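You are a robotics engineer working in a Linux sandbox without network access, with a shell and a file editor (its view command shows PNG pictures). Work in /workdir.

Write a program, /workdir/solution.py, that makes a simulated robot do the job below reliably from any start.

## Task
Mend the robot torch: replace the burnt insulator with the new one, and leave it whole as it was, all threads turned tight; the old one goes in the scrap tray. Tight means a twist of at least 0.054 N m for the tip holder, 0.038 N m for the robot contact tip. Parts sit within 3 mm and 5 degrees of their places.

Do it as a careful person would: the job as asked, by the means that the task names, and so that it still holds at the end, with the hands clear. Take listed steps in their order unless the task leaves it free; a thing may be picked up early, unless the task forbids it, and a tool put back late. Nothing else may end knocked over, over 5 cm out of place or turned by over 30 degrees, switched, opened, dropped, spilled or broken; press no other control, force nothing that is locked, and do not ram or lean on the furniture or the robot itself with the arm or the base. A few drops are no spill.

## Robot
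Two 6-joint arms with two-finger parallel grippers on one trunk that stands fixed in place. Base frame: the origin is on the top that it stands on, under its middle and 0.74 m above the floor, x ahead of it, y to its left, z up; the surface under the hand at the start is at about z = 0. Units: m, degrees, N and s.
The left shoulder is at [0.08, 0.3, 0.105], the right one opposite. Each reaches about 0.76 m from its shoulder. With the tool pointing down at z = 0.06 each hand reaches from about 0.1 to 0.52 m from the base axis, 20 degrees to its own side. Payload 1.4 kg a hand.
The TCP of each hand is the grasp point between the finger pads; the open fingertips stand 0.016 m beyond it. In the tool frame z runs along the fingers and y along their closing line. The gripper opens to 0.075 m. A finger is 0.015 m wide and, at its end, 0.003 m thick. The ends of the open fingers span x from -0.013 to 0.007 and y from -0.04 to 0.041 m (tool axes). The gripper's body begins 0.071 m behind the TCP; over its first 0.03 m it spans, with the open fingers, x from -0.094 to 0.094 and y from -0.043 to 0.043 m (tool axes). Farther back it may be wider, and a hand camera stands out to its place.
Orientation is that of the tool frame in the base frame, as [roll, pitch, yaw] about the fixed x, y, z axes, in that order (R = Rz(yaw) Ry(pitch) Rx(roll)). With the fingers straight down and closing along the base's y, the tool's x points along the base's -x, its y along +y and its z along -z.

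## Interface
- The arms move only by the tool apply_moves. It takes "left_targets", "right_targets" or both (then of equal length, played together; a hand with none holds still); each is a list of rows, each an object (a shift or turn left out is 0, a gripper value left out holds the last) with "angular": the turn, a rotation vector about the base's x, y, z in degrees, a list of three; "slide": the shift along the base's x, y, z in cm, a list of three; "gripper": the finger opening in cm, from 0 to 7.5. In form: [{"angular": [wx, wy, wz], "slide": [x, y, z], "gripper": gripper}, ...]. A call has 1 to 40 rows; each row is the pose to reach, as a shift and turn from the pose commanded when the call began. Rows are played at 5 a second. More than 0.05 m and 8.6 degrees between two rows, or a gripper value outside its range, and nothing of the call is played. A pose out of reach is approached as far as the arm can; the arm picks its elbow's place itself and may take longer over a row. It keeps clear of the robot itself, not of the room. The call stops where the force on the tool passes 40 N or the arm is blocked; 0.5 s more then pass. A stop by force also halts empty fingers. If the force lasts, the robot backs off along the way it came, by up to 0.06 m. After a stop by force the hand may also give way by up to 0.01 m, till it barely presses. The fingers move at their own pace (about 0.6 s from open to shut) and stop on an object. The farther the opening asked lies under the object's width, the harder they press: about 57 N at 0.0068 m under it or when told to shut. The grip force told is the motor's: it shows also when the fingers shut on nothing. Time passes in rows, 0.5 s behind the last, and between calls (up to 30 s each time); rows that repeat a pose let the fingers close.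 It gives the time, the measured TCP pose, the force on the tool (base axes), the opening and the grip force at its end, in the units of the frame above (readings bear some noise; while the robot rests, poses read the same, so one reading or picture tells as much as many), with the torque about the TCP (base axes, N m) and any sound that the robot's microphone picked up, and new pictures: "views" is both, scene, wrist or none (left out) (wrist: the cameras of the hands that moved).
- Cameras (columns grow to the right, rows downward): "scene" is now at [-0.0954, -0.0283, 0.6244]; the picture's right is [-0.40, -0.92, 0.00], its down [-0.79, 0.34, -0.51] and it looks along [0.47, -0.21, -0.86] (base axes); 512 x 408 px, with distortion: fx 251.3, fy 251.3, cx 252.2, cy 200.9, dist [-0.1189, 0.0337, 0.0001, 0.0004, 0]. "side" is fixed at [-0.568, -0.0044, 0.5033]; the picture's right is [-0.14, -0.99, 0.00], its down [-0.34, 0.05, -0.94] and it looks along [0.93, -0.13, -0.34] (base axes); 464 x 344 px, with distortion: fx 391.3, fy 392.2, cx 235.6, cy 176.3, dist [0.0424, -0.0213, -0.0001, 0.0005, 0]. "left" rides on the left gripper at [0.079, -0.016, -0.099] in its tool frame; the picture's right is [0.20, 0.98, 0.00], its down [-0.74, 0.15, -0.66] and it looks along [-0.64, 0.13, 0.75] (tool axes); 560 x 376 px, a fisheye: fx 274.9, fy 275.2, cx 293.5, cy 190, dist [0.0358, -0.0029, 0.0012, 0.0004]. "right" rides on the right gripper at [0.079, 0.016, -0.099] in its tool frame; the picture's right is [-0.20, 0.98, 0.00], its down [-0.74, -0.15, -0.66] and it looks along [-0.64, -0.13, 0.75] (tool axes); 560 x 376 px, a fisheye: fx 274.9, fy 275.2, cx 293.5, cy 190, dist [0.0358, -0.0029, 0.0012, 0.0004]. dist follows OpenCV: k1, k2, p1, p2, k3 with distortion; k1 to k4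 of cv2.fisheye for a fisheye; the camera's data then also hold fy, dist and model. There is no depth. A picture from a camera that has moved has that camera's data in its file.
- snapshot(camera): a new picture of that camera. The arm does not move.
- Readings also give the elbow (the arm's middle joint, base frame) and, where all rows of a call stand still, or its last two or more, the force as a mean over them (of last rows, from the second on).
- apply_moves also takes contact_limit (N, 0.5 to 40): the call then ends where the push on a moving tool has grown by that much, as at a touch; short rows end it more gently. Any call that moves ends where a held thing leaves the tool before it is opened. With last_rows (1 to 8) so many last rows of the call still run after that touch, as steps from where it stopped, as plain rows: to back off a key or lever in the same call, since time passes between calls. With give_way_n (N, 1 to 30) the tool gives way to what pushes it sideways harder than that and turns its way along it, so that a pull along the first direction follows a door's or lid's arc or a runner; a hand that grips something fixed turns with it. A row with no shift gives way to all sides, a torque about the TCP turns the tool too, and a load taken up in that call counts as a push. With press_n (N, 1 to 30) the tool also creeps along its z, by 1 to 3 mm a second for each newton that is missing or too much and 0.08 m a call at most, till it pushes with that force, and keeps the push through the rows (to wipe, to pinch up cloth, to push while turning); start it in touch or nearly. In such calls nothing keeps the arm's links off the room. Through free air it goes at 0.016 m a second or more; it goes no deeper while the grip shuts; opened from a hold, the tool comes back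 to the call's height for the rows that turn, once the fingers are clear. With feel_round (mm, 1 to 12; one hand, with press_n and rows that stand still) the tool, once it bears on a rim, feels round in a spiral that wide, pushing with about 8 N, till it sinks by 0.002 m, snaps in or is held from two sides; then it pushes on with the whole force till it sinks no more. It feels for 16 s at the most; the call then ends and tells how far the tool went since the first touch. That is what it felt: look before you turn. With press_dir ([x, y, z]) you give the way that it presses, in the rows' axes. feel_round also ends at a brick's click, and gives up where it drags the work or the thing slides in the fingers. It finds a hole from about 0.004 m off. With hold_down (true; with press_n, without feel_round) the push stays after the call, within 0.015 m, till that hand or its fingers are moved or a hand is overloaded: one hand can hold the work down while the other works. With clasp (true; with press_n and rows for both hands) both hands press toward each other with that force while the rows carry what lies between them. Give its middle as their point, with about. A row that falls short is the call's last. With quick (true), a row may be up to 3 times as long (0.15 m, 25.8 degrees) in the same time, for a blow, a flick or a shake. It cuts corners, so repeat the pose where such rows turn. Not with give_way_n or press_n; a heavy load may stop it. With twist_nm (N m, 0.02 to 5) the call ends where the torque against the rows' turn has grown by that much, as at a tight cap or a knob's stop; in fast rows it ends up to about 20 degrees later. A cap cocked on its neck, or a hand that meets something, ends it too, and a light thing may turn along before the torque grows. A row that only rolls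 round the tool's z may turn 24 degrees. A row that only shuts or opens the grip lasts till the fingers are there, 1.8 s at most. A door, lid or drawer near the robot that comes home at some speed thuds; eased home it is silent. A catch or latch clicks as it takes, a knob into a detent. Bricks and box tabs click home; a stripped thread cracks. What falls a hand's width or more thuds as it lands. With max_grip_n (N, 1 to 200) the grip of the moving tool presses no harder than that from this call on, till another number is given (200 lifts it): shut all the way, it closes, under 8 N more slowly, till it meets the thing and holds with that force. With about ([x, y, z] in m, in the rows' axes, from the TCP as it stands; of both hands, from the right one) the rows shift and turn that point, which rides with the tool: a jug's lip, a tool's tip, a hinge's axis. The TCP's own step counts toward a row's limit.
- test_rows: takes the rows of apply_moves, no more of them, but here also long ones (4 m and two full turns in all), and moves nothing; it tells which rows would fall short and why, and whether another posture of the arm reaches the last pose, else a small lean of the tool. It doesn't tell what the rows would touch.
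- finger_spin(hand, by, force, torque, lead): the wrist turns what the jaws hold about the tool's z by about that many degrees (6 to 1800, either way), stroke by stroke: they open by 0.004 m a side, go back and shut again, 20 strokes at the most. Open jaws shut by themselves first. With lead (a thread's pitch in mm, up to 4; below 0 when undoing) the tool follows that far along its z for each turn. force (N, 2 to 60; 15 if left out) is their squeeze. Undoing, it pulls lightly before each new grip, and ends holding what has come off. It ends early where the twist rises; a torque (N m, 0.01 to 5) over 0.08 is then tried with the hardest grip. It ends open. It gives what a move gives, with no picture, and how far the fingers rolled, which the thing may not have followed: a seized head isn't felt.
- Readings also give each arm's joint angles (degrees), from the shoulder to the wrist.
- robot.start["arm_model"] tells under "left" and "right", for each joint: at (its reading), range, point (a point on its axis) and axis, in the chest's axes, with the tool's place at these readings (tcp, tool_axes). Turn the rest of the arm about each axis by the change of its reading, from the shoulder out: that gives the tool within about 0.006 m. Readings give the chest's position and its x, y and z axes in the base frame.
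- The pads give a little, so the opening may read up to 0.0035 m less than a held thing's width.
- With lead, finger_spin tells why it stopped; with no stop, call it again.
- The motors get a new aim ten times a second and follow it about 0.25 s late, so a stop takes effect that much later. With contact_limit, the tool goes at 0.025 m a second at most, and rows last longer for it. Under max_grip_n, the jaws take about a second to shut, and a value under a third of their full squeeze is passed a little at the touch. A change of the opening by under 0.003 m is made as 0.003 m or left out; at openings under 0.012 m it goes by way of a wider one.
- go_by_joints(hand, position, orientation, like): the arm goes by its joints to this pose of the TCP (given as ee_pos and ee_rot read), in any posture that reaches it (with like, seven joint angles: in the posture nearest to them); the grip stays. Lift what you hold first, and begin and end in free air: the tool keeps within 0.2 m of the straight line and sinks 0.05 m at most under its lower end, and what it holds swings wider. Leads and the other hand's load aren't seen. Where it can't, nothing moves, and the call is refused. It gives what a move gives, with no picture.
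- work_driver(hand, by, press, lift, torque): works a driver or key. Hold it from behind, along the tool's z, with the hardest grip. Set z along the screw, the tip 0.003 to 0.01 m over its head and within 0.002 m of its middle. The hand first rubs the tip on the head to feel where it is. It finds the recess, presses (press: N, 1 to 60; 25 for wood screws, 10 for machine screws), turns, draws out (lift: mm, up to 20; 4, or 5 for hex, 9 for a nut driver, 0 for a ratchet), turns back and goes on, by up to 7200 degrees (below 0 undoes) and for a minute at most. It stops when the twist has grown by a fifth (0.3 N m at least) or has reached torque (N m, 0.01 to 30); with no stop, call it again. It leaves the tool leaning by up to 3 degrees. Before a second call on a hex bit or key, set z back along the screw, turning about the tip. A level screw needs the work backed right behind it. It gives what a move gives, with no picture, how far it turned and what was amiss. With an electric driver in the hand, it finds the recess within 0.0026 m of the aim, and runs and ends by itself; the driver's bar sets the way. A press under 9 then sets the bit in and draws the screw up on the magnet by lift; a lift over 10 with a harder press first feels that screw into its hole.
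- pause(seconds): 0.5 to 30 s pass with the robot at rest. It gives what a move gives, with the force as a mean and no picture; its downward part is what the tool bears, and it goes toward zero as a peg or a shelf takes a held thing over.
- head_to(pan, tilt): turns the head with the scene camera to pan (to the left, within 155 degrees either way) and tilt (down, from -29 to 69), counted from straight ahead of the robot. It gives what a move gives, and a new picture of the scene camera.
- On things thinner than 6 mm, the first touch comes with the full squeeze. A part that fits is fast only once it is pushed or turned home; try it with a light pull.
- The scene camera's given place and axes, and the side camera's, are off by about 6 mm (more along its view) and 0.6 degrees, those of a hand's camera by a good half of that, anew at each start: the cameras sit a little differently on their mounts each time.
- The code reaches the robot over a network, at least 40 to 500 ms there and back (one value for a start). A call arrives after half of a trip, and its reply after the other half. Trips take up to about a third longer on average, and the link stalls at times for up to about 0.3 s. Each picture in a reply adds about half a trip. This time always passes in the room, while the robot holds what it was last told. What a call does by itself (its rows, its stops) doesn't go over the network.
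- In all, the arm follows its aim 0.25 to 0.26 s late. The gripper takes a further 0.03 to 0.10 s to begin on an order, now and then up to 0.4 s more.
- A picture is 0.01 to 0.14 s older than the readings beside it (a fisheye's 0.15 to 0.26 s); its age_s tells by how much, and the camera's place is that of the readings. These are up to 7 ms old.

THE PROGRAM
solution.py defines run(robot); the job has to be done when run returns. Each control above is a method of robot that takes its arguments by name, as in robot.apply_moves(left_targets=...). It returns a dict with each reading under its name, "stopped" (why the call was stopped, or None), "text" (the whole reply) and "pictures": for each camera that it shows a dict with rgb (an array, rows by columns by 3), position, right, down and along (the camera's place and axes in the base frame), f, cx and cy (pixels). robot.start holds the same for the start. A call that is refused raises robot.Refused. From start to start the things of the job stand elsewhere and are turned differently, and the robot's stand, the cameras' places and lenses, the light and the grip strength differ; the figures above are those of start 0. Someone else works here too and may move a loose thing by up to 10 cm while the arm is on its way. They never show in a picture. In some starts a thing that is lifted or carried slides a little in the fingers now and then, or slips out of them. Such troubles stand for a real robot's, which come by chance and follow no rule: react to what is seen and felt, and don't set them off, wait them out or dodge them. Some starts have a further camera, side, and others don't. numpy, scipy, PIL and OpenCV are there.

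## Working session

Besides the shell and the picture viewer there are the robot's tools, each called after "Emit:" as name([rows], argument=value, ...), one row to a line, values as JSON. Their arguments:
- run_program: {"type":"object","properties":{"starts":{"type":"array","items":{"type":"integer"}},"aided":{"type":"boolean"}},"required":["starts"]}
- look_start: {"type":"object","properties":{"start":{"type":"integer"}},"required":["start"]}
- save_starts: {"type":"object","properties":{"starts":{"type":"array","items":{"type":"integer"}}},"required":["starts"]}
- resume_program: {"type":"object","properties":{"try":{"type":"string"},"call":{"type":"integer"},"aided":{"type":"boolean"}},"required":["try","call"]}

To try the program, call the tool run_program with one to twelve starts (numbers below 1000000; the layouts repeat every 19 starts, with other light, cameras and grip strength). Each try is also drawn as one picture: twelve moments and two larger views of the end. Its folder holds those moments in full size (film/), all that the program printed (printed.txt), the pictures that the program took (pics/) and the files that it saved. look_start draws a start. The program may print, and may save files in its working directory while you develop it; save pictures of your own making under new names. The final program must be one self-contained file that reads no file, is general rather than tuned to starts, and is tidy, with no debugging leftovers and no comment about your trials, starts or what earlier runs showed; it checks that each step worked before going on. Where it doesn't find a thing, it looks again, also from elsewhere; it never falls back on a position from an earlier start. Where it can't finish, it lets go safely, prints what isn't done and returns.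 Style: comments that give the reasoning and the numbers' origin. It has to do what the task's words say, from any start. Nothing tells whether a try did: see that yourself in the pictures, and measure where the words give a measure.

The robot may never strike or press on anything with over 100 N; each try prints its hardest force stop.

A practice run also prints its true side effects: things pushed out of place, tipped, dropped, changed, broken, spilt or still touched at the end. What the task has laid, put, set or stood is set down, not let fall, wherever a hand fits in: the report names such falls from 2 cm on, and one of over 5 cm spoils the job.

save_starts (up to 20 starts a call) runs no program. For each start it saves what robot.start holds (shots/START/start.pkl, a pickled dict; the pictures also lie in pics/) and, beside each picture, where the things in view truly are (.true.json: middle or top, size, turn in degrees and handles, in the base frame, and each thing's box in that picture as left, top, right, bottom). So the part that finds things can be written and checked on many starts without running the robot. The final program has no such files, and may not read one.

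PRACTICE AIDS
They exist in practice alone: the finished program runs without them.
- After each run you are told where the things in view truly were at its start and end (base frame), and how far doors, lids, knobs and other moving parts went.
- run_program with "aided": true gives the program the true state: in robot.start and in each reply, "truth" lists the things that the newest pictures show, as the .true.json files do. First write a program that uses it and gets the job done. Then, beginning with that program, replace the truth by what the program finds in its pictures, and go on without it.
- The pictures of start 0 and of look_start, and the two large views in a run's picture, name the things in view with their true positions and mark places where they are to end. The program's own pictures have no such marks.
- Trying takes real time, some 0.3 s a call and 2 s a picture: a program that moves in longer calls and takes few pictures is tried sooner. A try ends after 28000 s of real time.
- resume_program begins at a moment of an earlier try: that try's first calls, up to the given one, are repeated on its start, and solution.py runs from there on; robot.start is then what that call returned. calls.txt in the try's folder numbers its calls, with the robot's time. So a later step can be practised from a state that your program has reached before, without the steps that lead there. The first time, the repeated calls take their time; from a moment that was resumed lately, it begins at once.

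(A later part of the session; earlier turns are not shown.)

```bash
        """Pictures from one place after another, with the arm and the head swung both ways."""
        yield self.scene()
        for swing in (40, -40, 0, 75, -75):
            yaw = self.outward(self.torch) + swing
            p, R = self.hand.chain.foot + 0.2 * heading(yaw) + 0.21 * UP, tool_axes(yaw, 15)
            if self.hand.reaches(p, R) and self.clearance(p, R, self.hand.width, carried=self.hold) > 0.02:
                self.travel(p, R)
                yield self.look()
            yield self.scene(bearing(self.torch) - swing / 2)

    def note(self, part, foot):
        """Keep where a part is. Off the torch it is one more post; on it, it makes the torch higher."""
        self.room.posts.pop(part, None)
        self.feet.pop(part, None)
        if foot is not None:
            self.feet[part] = foot
            if not self.on_torch(part):
                self.room.posts[part] = (foot, part.radius, foot[2] + part.height)
        tops = [foot[2] + other.height for other, foot in self.feet.items() if self.on_torch(other)]
        self.room.posts["torch"] = (self.torch, NOZZLE.radius, max(tops + [HOLDER.mouth]))

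    def on_torch(self, part):
        return self.feet[part][2] > 0.04 and norm((self.feet[part] - self.torch)[:2]) < 0.01

    def survey(self):
        """Find the torch, calibrate the arm on its side of the table, and find the new insulator and the tray."""
        scenes = [View(self.robot.start["pictures"]["scene"])]
        pan = self.robot.start["head pan, tilt"][0]
        for swing in (0, 25, -25, 50, -50, None):
            found = part_blobs(scenes[-1], NOZZLE, NOZZLE.seat)
            if found:
                break
            if swing is None:
                raise Trouble("the torch was not found")
            scenes.append(self.scene(pan + swing))
        self.torch = at_height(found[0], 0.0)
        hand = self.hand = Hand(self.robot, "left" if self.torch[1] > 0 else "right")
        p, R = hand.pose()
        hand.move(at_height(p, 0.195), hand.leant(at_height(p, 0.205), R), opening=0.075)
        out, views = self.outward(self.torch), []
        for ahead, left, z, yaw, lean, toward in self.VIEWPOINTS:
            p = self.torch + ahead * heading(out) + left * heading(out + 90) + z * UP
            R = hand.leant(p, tool_axes(out + yaw, lean, out + toward))
            if R is not None:
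                q = hand.joints_for(p, R)[0]
                hand.follow(np.linspace(hand.q, q, int(np.abs(q - hand.q).max() / 7) + 2)[1:])
                views.append(hand.look())
                if abs(left) > 0.08:
                    scenes.append(self.scene())
        points = calibrate(hand, views)[0]

        # The arm's own frame is off by up to a centimetre and a degree or so: stand it by the nozzle's axis.
        foot = sight(views, NOZZLE, at_height(self.torch, NOZZLE.seat), 0.035)
        if foot is None:
            raise Trouble("the hand's camera did not find the nozzle")
        x = fit_shape(views, NOZZLE.shape, lambda x: (foot + x[:3] * MM, turn([*x[3:], 0]) @ UP), [5, 5, 5, 2, 2])[0]
        R = turn([*x[3:], 0]).T
        t = at_height(self.torch, NOZZLE.seat) - R @ (foot + x[:3] * MM)
        hand.chain.shift(R, t)
        for view in views:
            hand.place(view)

        for part in (NOZZLE, DIFFUSER, HOLDER, BURNT):
            self.note(part, at_height(self.torch, part.seat))
        other = Hand(self.robot, "right" if hand.side == "left" else "left")
        # The robot itself: the head's pole on its foot, both arms' bases, and the idle hand.
        self.room.posts.update(pole=(np.zeros(3), 0.025, 0.7), socket=(np.zeros(3), 0.06, 0.03),
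                               base=(hand.chain.foot, 0.05, 0.25), plate=(hand.chain.foot, 0.11, 0.01),
                               far_base=(other.chain.foot, 0.1, 0.4), idle=(other.pose()[0], 0.11, 0.4))
        self.room.add_points(points @ R.T + t)
        self.room.add_views(scenes)
        self.room.add_views(views)
        pictures = itertools.chain(scenes[::-1], self.look_around())
        while self.tray is None or FRESH not in self.feet:
            view = next(pictures, None)
            if view is None:
                raise Trouble("the tray was not found" if self.tray is None else "the new insulator was not found")
            if self.tray is None:
                self.tray = next(iter(blobs(view, "yellow", 0.012, TRAY_AREA)), None)
            if FRESH not in self.feet:
                self.note(FRESH, next(iter(part_blobs(view, FRESH, 0.0)), None))

    def locate(self, part):
        """Find a part that stands on the table: where it was, else anywhere. Returns two close pictures of it."""
        z = self.feet[part][2]
        places = itertools.chain([self.feet[part]], (f for view in self.look_around() for f in part_blobs(view, part, z)))
        for foot in itertools.islice(places, 10):
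            self.note(part, foot)
            views = []
            for aside in (-30, 30, -30):
                views.append(self.look_at(self.feet[part] + part.height * UP, 0.045, aside, (part,)))
                for guess in [self.feet[part]] + part_blobs(views[-1], part, z):
                    foot = sight(views[-1:], part, guess, 0.014)
                    if foot is not None:
                        break
                if foot is None:
                    break
                if norm(foot - self.feet[part]) > 0.02:
                    views = []
                self.note(part, at_height(foot, z))
                if len(views) == 2:
                    return views
        self.note(part, None)
        raise Trouble(f"the {part.name} was not found")

    def check_hold(self):
        """Look at the part in the fingers, and take over its new place if it has slid. Returns the picture."""
        view, hold = self.look(), self.hold
        self.check_grip()
        p, R, shape = view.tool_p, view.tool_R, hold.part.shape

        def changed(x):
            axis = Hold(hold.part, hold.lean + x[2]).axis
            pivot = hold.foot + hold.axis * hold.part.pinch
            return Hold(hold.part, hold.lean + x[2], pivot - axis * (hold.part.pinch - x[0] * MM) + [x[1] * MM, 0, 0])

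        def placed(x):
            new = changed(x)
            return p + R @ new.foot + R[:, 1] * x[3] * MM, R @ new.axis

        x, doubt, share = fit_shape([view], shape, placed, [3, 1, 3, 0.4])
        self.seen_hold = (x, doubt, share)
        return view

    # ------------------------------------------------------------ taking and leaving

    def choose_hold(self, part, foot):
        """The lean and yaw to take a part with: clear of its neighbours, and with reach enough at the torch."""
        options = []
        for lean in (0,) if part is HOLDER else (6, 10, 14, 18, 24, 32, 40):
            hold = Hold(part, lean)
            if self.hand.reaches(*hold.pose(at_height(self.torch, part.over + 0.012), self.outward(self.torch))):
                yaws = self.flats + np.arange(0, 360, 60) if part is HOLDER else None
                rise = part.over + 0.008 - foot[2] if self.on_torch(part) else 0.025
                merit, yaw = self.best_yaw(hold, foot, rise, self.underneath(part), yaws)
                options.append((merit - 1e-4 * lean, yaw, hold))
        merit, yaw, hold = max(options, key=lambda option: option[0], default=(-1.0, 0.0, None))
        if merit < -0.002:
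            raise Trouble(f"the hand has no room to take the {part.name}")
        return hold, yaw

    def underneath(self, part):
        """The posts that the fingers are meant to straddle at a part."""
        return ("torch",) if self.on_torch(part) else (part, DIFFUSER) if part is HOLDER else (part,)

    def reach_for(self, part):
        """Bring the open fingers round a part. Returns the hold that they will have, and their yaw."""
        hand = self.hand
        views = [] if self.on_torch(part) else self.locate(part)
        if views:
            self.room.add_views(views)
        hold, yaw = self.choose_hold(part, self.feet[part])
        self.travel(*hold.pose(self.feet[part] + 0.015 * UP, yaw), opening=part.across + self.SPREAD)
        if views:
            views.append(self.look())
            foot = sight(views[-1:], part, self.feet[part], 3 * MM)
            foot = None if foot is None else sight(views, part, self.feet[part], 2 * MM)
            if foot is None:
                raise Astray(f"the {part.name} has been moved")
            self.note(part, foot)
        p, R = hold.pose(self.feet[part], yaw)
        if hand.move(p, R, 0.005, contact_limit=10):
            raise Astray(f"the fingers met something on their way to the {part.name}")
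        hand.settle(p, R, Hold.PINCH, 0.7 * MM)
        return hold, yaw

    def close_on(self, hold):
        """Shut the fingers on a part, and work out its place in them from where the arm has come to rest."""
        hand, part = self.hand, hold.part
        hand.grip(0.0, part.squeeze)
        if not -3.5 * MM < hand.width - part.across < 2 * MM:
            hand.grip(part.across + self.SPREAD)
            raise Astray(f"the fingers did not close on the {part.name}")
        p, R = hand.pose()
        up = R.T @ UP
        self.hold = Hold(part, np.degrees(np.arctan2(-up[0], -up[2])), R.T @ (self.feet[part] - p) * [1, 0, 1])
        self.note(part, None)

    def bring(self, foot, yaw, step=0.004, **options):
        """Move the held part's foot to a point. Returns how far above it the foot has stayed."""
        self.hand.move(*self.hold.pose(foot, yaw), step, **options)
        self.check_grip()
        return self.held_foot()[2] - foot[2]

    def take(self, part):
        """Grip a part and lift it clear of what it stands on."""
        hold, yaw = self.reach_for(part)
        foot = self.feet[part]
        height = part.over + 0.007 if self.on_torch(part) else foot[2] + 0.02
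        self.close_on(hold)
        if part is NOZZLE and foot[2] > 0.04:
            # The push fit lets go at about 17 N, and the arm is about 1 N/mm stiff.
            if self.bring(foot + 0.035 * UP, yaw, free=False) < -0.012:
                raise Trouble("the nozzle did not come off")
        self.bring(at_height(foot, height), yaw, 0.007, free=False)

    def let_go(self, foot):
        part, self.hold = self.hold.part, None
        self.hand.grip(part.across + self.SPREAD)
        self.note(part, foot)
        if part is HOLDER:
            self.flats = self.hand.yaw()

    def step_back(self, rise):
        """Raise the open hand."""
        p, R = self.hand.pose()
        p = p + rise * UP
        leant = self.hand.leant(p, R)
        self.hand.move(p, R if leant is None else leant, 0.008)

    def stand_down(self, spot, yaw):
        """Lower the held part till it bears on something (the arm stays behind its aim), and let go of it."""
        self.bring(spot + 3 * MM * UP, yaw, 0.005)
        for depth in np.arange(3, 16, 3) * MM:
            if self.bring(spot - depth * UP, yaw, 0.002, free=False) > 1.5 * MM:
                break
        self.let_go(at_height(self.held_foot(), spot[2]))

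    def free_spot(self, hold):
        """A bare place and a yaw to stand the held part, near the torch but out of the way of all later moves."""
        grid = np.array([self.hand.chain.foot + r * heading(self.outward(self.torch) + a)
                         for r in np.arange(0.16, 0.39, 0.012) for a in np.arange(-75, 76, 3)])
        away = lambda point: np.linalg.norm((grid - point)[:, :2], axis=1)
        others = [self.tray, self.torch, np.zeros(3)] + [f for part, f in self.feet.items() if not self.on_torch(part)]
        # The hand reaches 0.11 m out from what it holds; 5 cm of bare table is room for the fingers.
        bare = self.room.gaps(grid)
        merit = (np.minimum(np.min([away(o) for o in others], 0), 0.135) + 2 * np.minimum(bare, 0.05)
                 - 0.1 * away(self.torch))
        for k in np.argsort(-merit)[:60]:
            room, yaw = self.best_yaw(hold, grid[k], 0.04, ())
            if hold.part is DIFFUSER:
                room = min(room, self.best_yaw(Hold(HOLDER, 0), grid[k] + 0.009 * UP, 0.03, ())[0])
            if bare[k] > 0.03 and room > 0.008:
                return grid[k], yaw
        raise Trouble(f"there is no free place for the {hold.part.name}")

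    def park(self):
        """Stand the held part on the table."""
        part = self.hold.part
        for _ in range(4):
            spot, yaw = self.free_spot(self.hold)
            self.travel(*self.hold.pose(spot + 0.04 * UP - 0.025 * heading(yaw), yaw))
            self.room.add_views([self.check_hold()])
            if self.room.gaps(spot[None])[0] > 0.025:
                break
        else:
            raise Trouble(f"there is no free place for the {part.name}")
        self.bring(spot + 0.02 * UP, yaw, 0.015)
        self.stand_down(spot, yaw)
        self.step_back(0.025)
        foot = sight([self.look()], part, self.feet[part], 6 * MM)
        if foot is None:
            raise Astray(f"the {part.name} did not stay standing")
        self.note(part, at_height(foot, 0.0))

    def insert(self, axis, mouth, rest, yaw):
        """Feed the held part over or into an edge at height `mouth`, and down to `rest`, pressing a few newtons."""
        hand = self.hand
        offsets = [np.zeros(3)] * 2 + [r * MM * heading(yaw + a) for r, n in ((1.2, 6), (2.4, 10))
                                       for a in np.arange(n) * 360 / n]
        for offset in offsets:
            above = at_height(axis + offset, mouth + 2.5 * MM)
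            self.bring(above, yaw, 0.005)
            hand.settle(*self.hold.pose(above, yaw), self.hold.foot, tries=3 if offset.any() else 6)
            self.bring(at_height(above, mouth - 6 * MM), yaw, 0.0015, free=False)
            if self.held_foot()[2] < mouth - 2.5 * MM:
                break
        else:
            raise Astray(f"the {self.hold.part.name} did not go in")
        axis = axis + offset / 2
        for press in np.array([2.5, 6] if self.hold.part is not NOZZLE else [0, 10, 17, 24, 30]) * MM:
            self.bring(at_height(axis, rest - press), yaw, 0.004, free=False)
            if self.held_foot()[2] < rest + 0.7 * MM and (self.hold.part is not NOZZLE or press > 0.02):
                break
        foot = self.held_foot()
        self.bring(foot - 1.5 * MM * UP, yaw, 0.01, free=False)
        return foot[2]

    def put_on(self, yaws=None):
        """Put the held part on the torch. The holder only comes to rest on its thread, and stays in the fingers."""
        part = self.hold.part
        rest = part.seat + (self.FREE if part is HOLDER else 0.0)
        yaw = self.best_yaw(self.hold, at_height(self.torch, rest), part.over + 0.008 - rest, ("torch",), yaws)[1]
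        self.travel(*self.hold.pose(at_height(self.torch, part.over + 0.009), yaw))
        self.check_hold()
        if part.over > part.mouth:
            above = at_height(self.torch, part.over + 0.004)
            self.bring(above, yaw)
            self.hand.settle(*self.hold.pose(above, yaw), self.hold.foot, 1.2 * MM)
        height = self.insert(self.torch, part.mouth, rest, yaw)
        if part is not HOLDER:
            self.let_go(at_height(self.torch, height))
            self.step_back(0.02)
            self.check_seat(part)

    def check_seat(self, part):
        """Measure in a picture how high a part sits on the torch."""
        view = self.look()
        foot = at_height(self.torch, part.seat)
        shifts = np.arange(-3, 20, 0.5)[:, None] * MM * UP
        foot = foot + shifts[search_shape([view], part.shape, foot, shifts).argmax()]
        x, _, share = fit_shape([view], part.shape, lambda x: (foot + x * MM, UP), [0.4, 0.4, 3])
        foot = at_height(self.torch, foot[2] + x[2] * MM)
        self.seen_seat = (foot[2] - part.seat, share, coloured(view, part, foot))
        self.note(part, at_height(self.torch, part.seat))

    def scrap(self):
        """Set the held part down in the middle of the tray."""
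        places = itertools.chain([self.tray], (p for view in self.look_around()
                                               for p in blobs(view, "yellow", 0.012, TRAY_AREA)))
        for place in itertools.islice(places, 8):
            for _ in range(3):
                view = self.look_at(at_height(place, 0.01), 0.12)
                yellow = looked_up(view, colours(view)["yellow"], self.room.cells + 0.012 * UP)
                depth = distance_transform_edt(cv2.morphologyEx(yellow.astype(np.uint8), cv2.MORPH_CLOSE, np.ones((5, 5))))
                if depth.max() * Room.CELL < 0.015:
                    break
                middle = self.room.cells[depth > 0.8 * depth.max()].mean(0)
                shift, place = norm((middle - place)[:2]), middle
                if depth.max() * Room.CELL > 0.032 and shift < 0.04:
                    self.tray = at_height(place, TRAY_FLOOR)
                    return self.into_tray()
        raise Trouble("the tray was not found")

    def into_tray(self):
        part = self.hold.part
        # The map counts the tray as solid, so the hand's room is judged with the part on its rim.
        merit, yaw = self.best_yaw(self.hold, self.tray + 0.03 * UP, 0.01, ())
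        lean = self.hold.lean
        while not self.hand.reaches(*self.hold.pose(self.tray - 3 * MM * UP, yaw)) and self.hold.lean < lean + 20:
            self.hold = Hold(part, self.hold.lean + 3, self.hold.foot)
        self.travel(*self.hold.pose(self.tray + 0.045 * UP, yaw))
        view = self.check_hold()
        ring = self.tray + np.array([0.022 * heading(a) for a in range(0, 360, 20)])
        seen = looked_up(view, colours(view)["seen"] & ~view.carried, ring)
        if looked_up(view, colours(view)["yellow"], ring)[seen].sum() < 0.7 * seen.sum():
            return self.scrap()
        self.stand_down(self.tray, yaw)
        self.step_back(0.03)
        self.look()
        self.room.posts.pop(part, None)

    # ------------------------------------------------------------ the threads

    def arc(self, hold, z0, z1, yaw0, yaw1):
        """Joint angles that turn the hand about the torch's axis, with the held foot going from z0 to z1."""
        f = np.linspace(0, 1, int(abs(yaw1 - yaw0) / 7.5) + 2)[1:]
        poses = [hold.pose(at_height(self.torch, z0 + k * (z1 - z0)), yaw0 + k * (yaw1 - yaw0)) for k in f]
        path = self.hand.joints_for(*(np.array(a) for a in zip(*poses)), margin=0.0)
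        if not np.isfinite(path).all():
            raise Trouble("the wrist cannot turn that far")
        return path

    def present_yaw(self):
        out = self.outward(self.torch)
        return out + wrap(self.hand.yaw() - out)

    def regrip(self, hold, z, yaw, squeeze):
        """Open just clear of the hexagon's corners, turn to a yaw, and shut again."""
        if self.hand.width < hold.part.across + 6 * MM:
            self.hand.grip(hold.part.across + 10 * MM)
        self.hand.follow(self.arc(hold, z, z, self.present_yaw(), yaw))
        self.hand.grip(0.0, squeeze)

    def stroke_ends(self):
        """Two yaws on the flats, half a turn apart, about the arm's own direction."""
        low = self.outward(self.torch) - 120
        low += (self.flats - low) % 60
        return low, low + 180

    def unscrew(self):
        """Turn the holder out, tip and all, in half turns, and lift it clear."""
        hand, hold, z = self.hand, Hold(HOLDER, 0), HOLDER.seat
        out = self.outward(self.torch)
        self.travel(*hold.pose(at_height(self.torch, z + 0.015), out + 20), opening=HOLDER.across + self.SPREAD)
        hand.move(*hold.pose(at_height(self.torch, z), out + 20), 0.005, contact_limit=10)
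        # The fingers shut 2 mm further on the flats than on the corners; three light grips tell where the flats are.
        wave = 0.0
        for yaw in out + np.array([20, 0, -20]):
            self.regrip(hold, z, yaw, 8)
            wave -= hand.width * np.exp(6j * np.radians(yaw))
        self.flats = np.degrees(np.angle(wave)) / 6
        low, high = self.stroke_ends()
        for stroke in range(14):
            self.regrip(hold, z, low, HOLDER.squeeze)
            if not -3.5 * MM < hand.width - HOLDER.across < 3 * MM:
                raise Trouble("the fingers did not close on the tip holder")
            z0, z = z, min(z + self.PITCH / 2, HOLDER.seat + self.FREE)
            gripped = hand.pose()[0][2]
            hand.follow(self.arc(hold, z0, z, low, high), free=False)
            if stroke >= 4:
                # A pull of about 6 N: a free holder follows it.
                hand.move(*hold.pose(at_height(self.torch, z + 7 * MM), high), 0.003, free=False)
                if hand.pose()[0][2] - gripped > 4 * MM:
                    self.hold = Hold(HOLDER, 0, hold.foot + UP * (gripped - hold.pose(at_height(self.torch, z0), low)[0][2]))
                    self.note(HOLDER, None)
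                    self.bring(at_height(self.torch, HOLDER.over + 0.008), high, free=False)
                    return
        raise Trouble("the tip holder did not come out")

    def nest(self):
        """Stand the held holder in the parked diffuser, whose bore takes its thread with 2 mm to spare."""
        self.locate(DIFFUSER)
        foot = self.feet[DIFFUSER]
        rest = at_height(foot, DIFFUSER.height - 9 * MM)
        yaw = self.best_yaw(self.hold, rest, 0.03, (DIFFUSER,))[1]
        self.travel(*self.hold.pose(at_height(foot, DIFFUSER.height + 0.012), yaw))
        self.check_hold()
        self.insert(foot, DIFFUSER.height, rest[2], yaw)
        self.let_go(at_height(self.held_foot(), rest[2]))
        self.step_back(0.025)
        foot = sight([self.look()], HOLDER, self.feet[HOLDER], 6 * MM)
        if foot is None:
            raise Astray("the tip holder did not stay standing")
        self.note(HOLDER, at_height(foot, rest[2]))

    def twist(self, hold, z, lag, most):
        """Turn clockwise in small steps till the wrist stays `lag` degrees behind its aim. Returns whether it did.

        The wrist's angle is a far finer gauge than its torque reading: 0.14 N m a degree beyond 0.45 of friction.
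        """
        hand, start = self.hand, self.present_yaw()
        for yaw in np.arange(start - 3, start - most, -3):
            q = self.arc(hold, z, z, yaw, yaw)[-1]
            hand.send([q + hand.sag + np.sign(q - hand.q) * Hand.FRICTION * [1, 1, 1, 1, 1, 0]] * 2)
            if abs(hand.aim[5] - hand.sag[5] - hand.q[5]) > lag:
                hand.follow([hand.q], free=False)
                return True
        return False

    def screw_in(self):
        """Put the held holder in and turn it home."""
        hand, hold, z = self.hand, Hold(HOLDER, 0), HOLDER.seat + self.FREE
        self.put_on([self.outward(self.torch) + 85])
        self.let_go(at_height(self.torch, z))
        for stroke in range(14):
            low, high = self.stroke_ends()
            self.regrip(hold, z, high, HOLDER.squeeze)
            z0, z = z, max(z - self.PITCH / 2, HOLDER.seat)
            # A light push makes the thread catch.
            press = 2.5 * MM if stroke < 2 else 0.0
            snug = hand.follow(self.arc(hold, z0 - press, z - press, high, low), free=False, twist_nm=0.05)
            self.flats = hand.yaw()
            if snug:
                # The last stretch takes 0.1 N m and ends at a hard stop. 2.3 degrees are 0.26 N m; twice that does no harm.
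                self.regrip(hold, z, self.stroke_ends()[1], 40)
                tight = self.twist(hold, z, 2.3, 60)
                self.flats = hand.yaw()
                if tight:
                    break
        else:
            raise Trouble("the tip holder did not come tight")
        hand.grip(HOLDER.across + self.SPREAD)
        self.note(HOLDER, at_height(self.torch, HOLDER.seat))

    def tighten_tip(self):
        """The tip was never undone; a twist of about 0.13 N m on it makes sure that it is tight."""
        hand, hold = self.hand, Hold(HOLDER, 0)
        z = HOLDER.seat + 33 * MM  # brings the fingertips 5 mm above the tip's foot
        yaw = self.outward(self.torch) + 40
        hand.move(*hold.pose(at_height(self.torch, z), self.present_yaw()), 0.008)
        self.check_seat(HOLDER)
        for _ in range(8):
            self.regrip(hold, z, yaw, 25)
            tight = self.twist(hold, z, 1.4, 80)
            hand.grip(HOLDER.across + self.SPREAD)
            if tight:
                return
        raise Trouble("the contact tip did not come tight")

    # ------------------------------------------------------------ the whole

    def shift(self, part, take, leave):
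        """Take a part and leave it somewhere, going after it again if it strays."""
        for _ in range(4):
            try:
                take()
                return leave()
            except Astray as trouble:
                print(f"{trouble}; trying again")
                raise
        raise Trouble(f"the {part.name} kept going astray")

    def steps(self):
        return [("find the torch and the parts", self.survey),
                ("take off the nozzle", lambda: self.shift(NOZZLE, lambda: self.take(NOZZLE), self.park)),
                ("take off the diffuser", lambda: self.shift(DIFFUSER, lambda: self.take(DIFFUSER), self.park)),
                ("unscrew the tip holder", lambda: self.shift(HOLDER, self.unscrew, self.nest)),
                ("put the burnt insulator in the tray", lambda: self.shift(BURNT, lambda: self.take(BURNT), self.scrap)),
                ("fit the new insulator", lambda: self.shift(FRESH, lambda: self.take(FRESH), self.put_on)),
                ("screw in the tip holder", lambda: self.shift(HOLDER, lambda: self.take(HOLDER), self.screw_in)),
                ("tighten the contact tip", self.tighten_tip),
                ("fit the diffuser", lambda: self.shift(DIFFUSER, lambda: self.take(DIFFUSER), self.put_on)),
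                ("push on the nozzle", lambda: self.shift(NOZZLE, lambda: self.take(NOZZLE), self.put_on))]

    def withdraw(self):
        """Set down what the hand holds, and raise it clear."""
        if self.hand is None:
            return
        if self.hold is not None:
            self.park()
        self.hand.grip(0.06)
        self.step_back(max(0.19 - self.hand.pose()[0][2], 0.0))


def run(robot):
    job = Job(robot)
    steps = job.steps()
    try:
        while steps:
            steps[0][1]()
            steps.pop(0)
        print("The torch is mended.")
    except (Trouble, robot.Refused) as trouble:
        print(f"Stopped: {trouble}. Not done: {'; '.join(name for name, _ in steps)}.")
    try:
        job.withdraw()
    except (Trouble, robot.Refused) as trouble:
        print(f"The hand could not be cleared: {trouble}.")
E
cat > dev/x.py <<'E'
# ---- dev helpers: logging round the real program
import pickle, copy, time, traceback, sys
np.set_printoptions(precision=2,suppress=True,linewidth=190)
class Rec:
    def __init__(s,robot,n=0): s._r=robot; s.n=n; s.start=robot.start; s.Refused=robot.Refused; s.last=robot.start
    def __getattr__(s,k):
        f=getattr(s._r,k)
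        def g(**kw):
            r=f(**kw); s.n+=1; s.last=r
            extra=[l for l in r['text'].split('\n') if l.startswith(('heard','stopped')) or 'short' in l]
            if extra: print(f"    ![{s.n}] t={r.get('t')} {extra}")
            return r
        return g
def slim(w): return {k:v for k,v in w.__dict__.items() if k not in ('tones','colours')}
def load_views(path):
    out=[]
    for d in pickle.load(open(path,'rb')):
        v=View.__new__(View); v.__dict__.update(d); out.append(v)
    return out
def truth(r,name):
    for t in r.get('truth',[]) or []:
        if name in t['name'] and 'centre' in t: return t
PARTS={p.name:p for p in (NOZZLE,DIFFUSER,HOLDER,BURNT,FRESH)}
class Pk(pickle.Pickler):
    def persistent_id(s,o):
        if isinstance(o,Part): return 'P'+o.name
        if isinstance(o,Rec): return 'R'
        if isinstance(o,type) and o in (Job,Hand,Chain,Room,Hold,View): return 'C'+o.__name__
def unpickle(path,robot=None):
    class U(pickle.Unpickler):
        def persistent_load(s,k): return robot if k=='R' else PARTS[k[1:]] if k[0]=='P' else globals()[k[1:]]
    return U(open(path,'rb')).load()
LOG=[]; VIEWS=[]; DEV={}
def _wrap(cls,name,after):
    f=getattr(cls,name)
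    def g(self,*a,**k):
        r=f(self,*a,**k); after(self,r,*a,**k); return r
    setattr(cls,name,g)
def _sent(h,r,aims,opening=None,**o):
    LOG.append(dict(n=h.robot.n,t=h.reply['t'],aim=np.array(aims[-1]),q=h.q.copy(),p=h.pose()[0],sag=h.sag.copy(),F=h.force,T=h.torque,w=h.width,o=o,opening=opening,stop=r))
_wrap(Hand,'send',_sent)
def _looked(h,v):
    v.n=h.robot.n; v.truth=h.robot.last.get('truth'); j=DEV.get('job'); v.stage=DEV.get('stage')
    v.held=None if j is None or j.hold is None else (j.hold.part.name,j.hold.lean,j.hold.foot.copy()); VIEWS.append(v)
_wrap(Hand,'look',_looked)
def at(j): return f"[{j.robot.n}|{j.hand.reply['t']:.0f}s]"
def tt(j,part):
    t=truth(j.robot.last,{'nozzle':'nozzle','diffuser':'diffuser'}.get(part.name,part.name))
    return '' if not t else f" *{t['centre']} y{t['yaw']} t{t['tilt']}"
def _hold(j,v):
    x,d,s=j.seen_hold; print(f"  {at(j)} hold {j.hold.part.name} x={x} +-{d[:3]} share {s:.2f} foot {j.held_foot()*1000}{tt(j,j.hold.part)}")
_wrap(Job,'check_hold',_hold)
_wrap(Job,'check_seat',lambda j,r,part: print(f"  {at(j)} seat {part.name} dz={j.seen_seat[0]*1000:.1f} share {j.seen_seat[1]:.2f} colour {j.seen_seat[2]:.2f}{tt(j,part)}"))
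_wrap(Job,'close_on',lambda j,r,hold: print(f"  {at(j)} grip {hold.part.name} w={j.hand.width*1000:.1f} lean {j.hold.lean:.1f} yaw {wrap(j.hand.yaw()-j.outward(j.hand.pose()[0])):.0f} dfoot {(j.hold.foot-hold.foot)*1000} at {j.held_foot()*1000}"))
_wrap(Job,'let_go',lambda j,r,foot: print(f"  {at(j)} let go at {foot*1000}"))
_wrap(Job,'insert',lambda j,r,axis,mouth,rest,yaw: print(f"  {at(j)} inserted dz={(r-rest)*1000:.1f} dxy={(j.held_foot()-axis)[:2]*1000}"))
_wrap(Job,'twist',lambda j,r,hold,z,lag,most: print(f"  {at(j)} twist {r} lags",np.array([abs(e['aim'][5]-e['sag'][5]-e['q'][5]) for e in LOG[-14:]]).round(1)))
_wrap(Job,'unscrew',lambda j,r: print(f"  {at(j)} unscrewed flats {j.flats%60:.1f} w={j.hand.width*1000:.1f} dfoot {(j.hold.foot-Hold(HOLDER,0).foot)*1000}"))
def _surveyed(j,r):
    t=truth(j.robot.start,'nozzle')
    print(f"  {at(j)} offset {j.hand.offset} mount {j.hand.mount} torch {j.torch*1000} {t and t['centre']} cloud {j.room.cloud and j.room.cloud.n}")
_wrap(Job,'survey',_surveyed)
_steps=Job.steps
def _logged_steps(job):
    def step(k,name,f):
        def g():
            DEV['stage']=k; DEV['job']=job
            if job.hand is not None:
                reply,job.hand.reply=job.hand.reply,None
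                with open(f'{k}.ck','wb') as o: Pk(o).dump((job.robot.n,job.__dict__))
                job.hand.reply=reply
            print(f"{k} {name} (call {job.robot.n}, real {time.time()-DEV['t0']:.0f}s)"); sys.stdout.flush()
            try: f()
            except Exception: print(traceback.format_exc()[-900:]); raise
        return name,g
    return [step(k,*s) for k,s in enumerate(_steps(job))][DEV.get('first',0):DEV.get('last',99)]
Job.steps=_logged_steps
_run=run
def run(robot):
    DEV['t0']=time.time(); robot=Rec(robot)
    if DEV.get('resume'):
        robot.n,state=unpickle('/workdir/runs/%s/%d.ck'%(DEV['resume'],DEV['first']),robot)
        def init(job,r): job.__dict__.update(state); job.hand.reply=robot.start
        Job.__init__=init
    try: _run(robot)
    finally:
        pickle.dump(LOG,open('send.pkl','wb')); pickle.dump([slim(v) for v in VIEWS],open('all.views','wb'))
        print(f"end real {time.time()-DEV['t0']:.0f}s")
E
python3 dev/build.py dev/x.py; python3 -c "exec(open('solution.py').read())"
```

```text
(no output)
```

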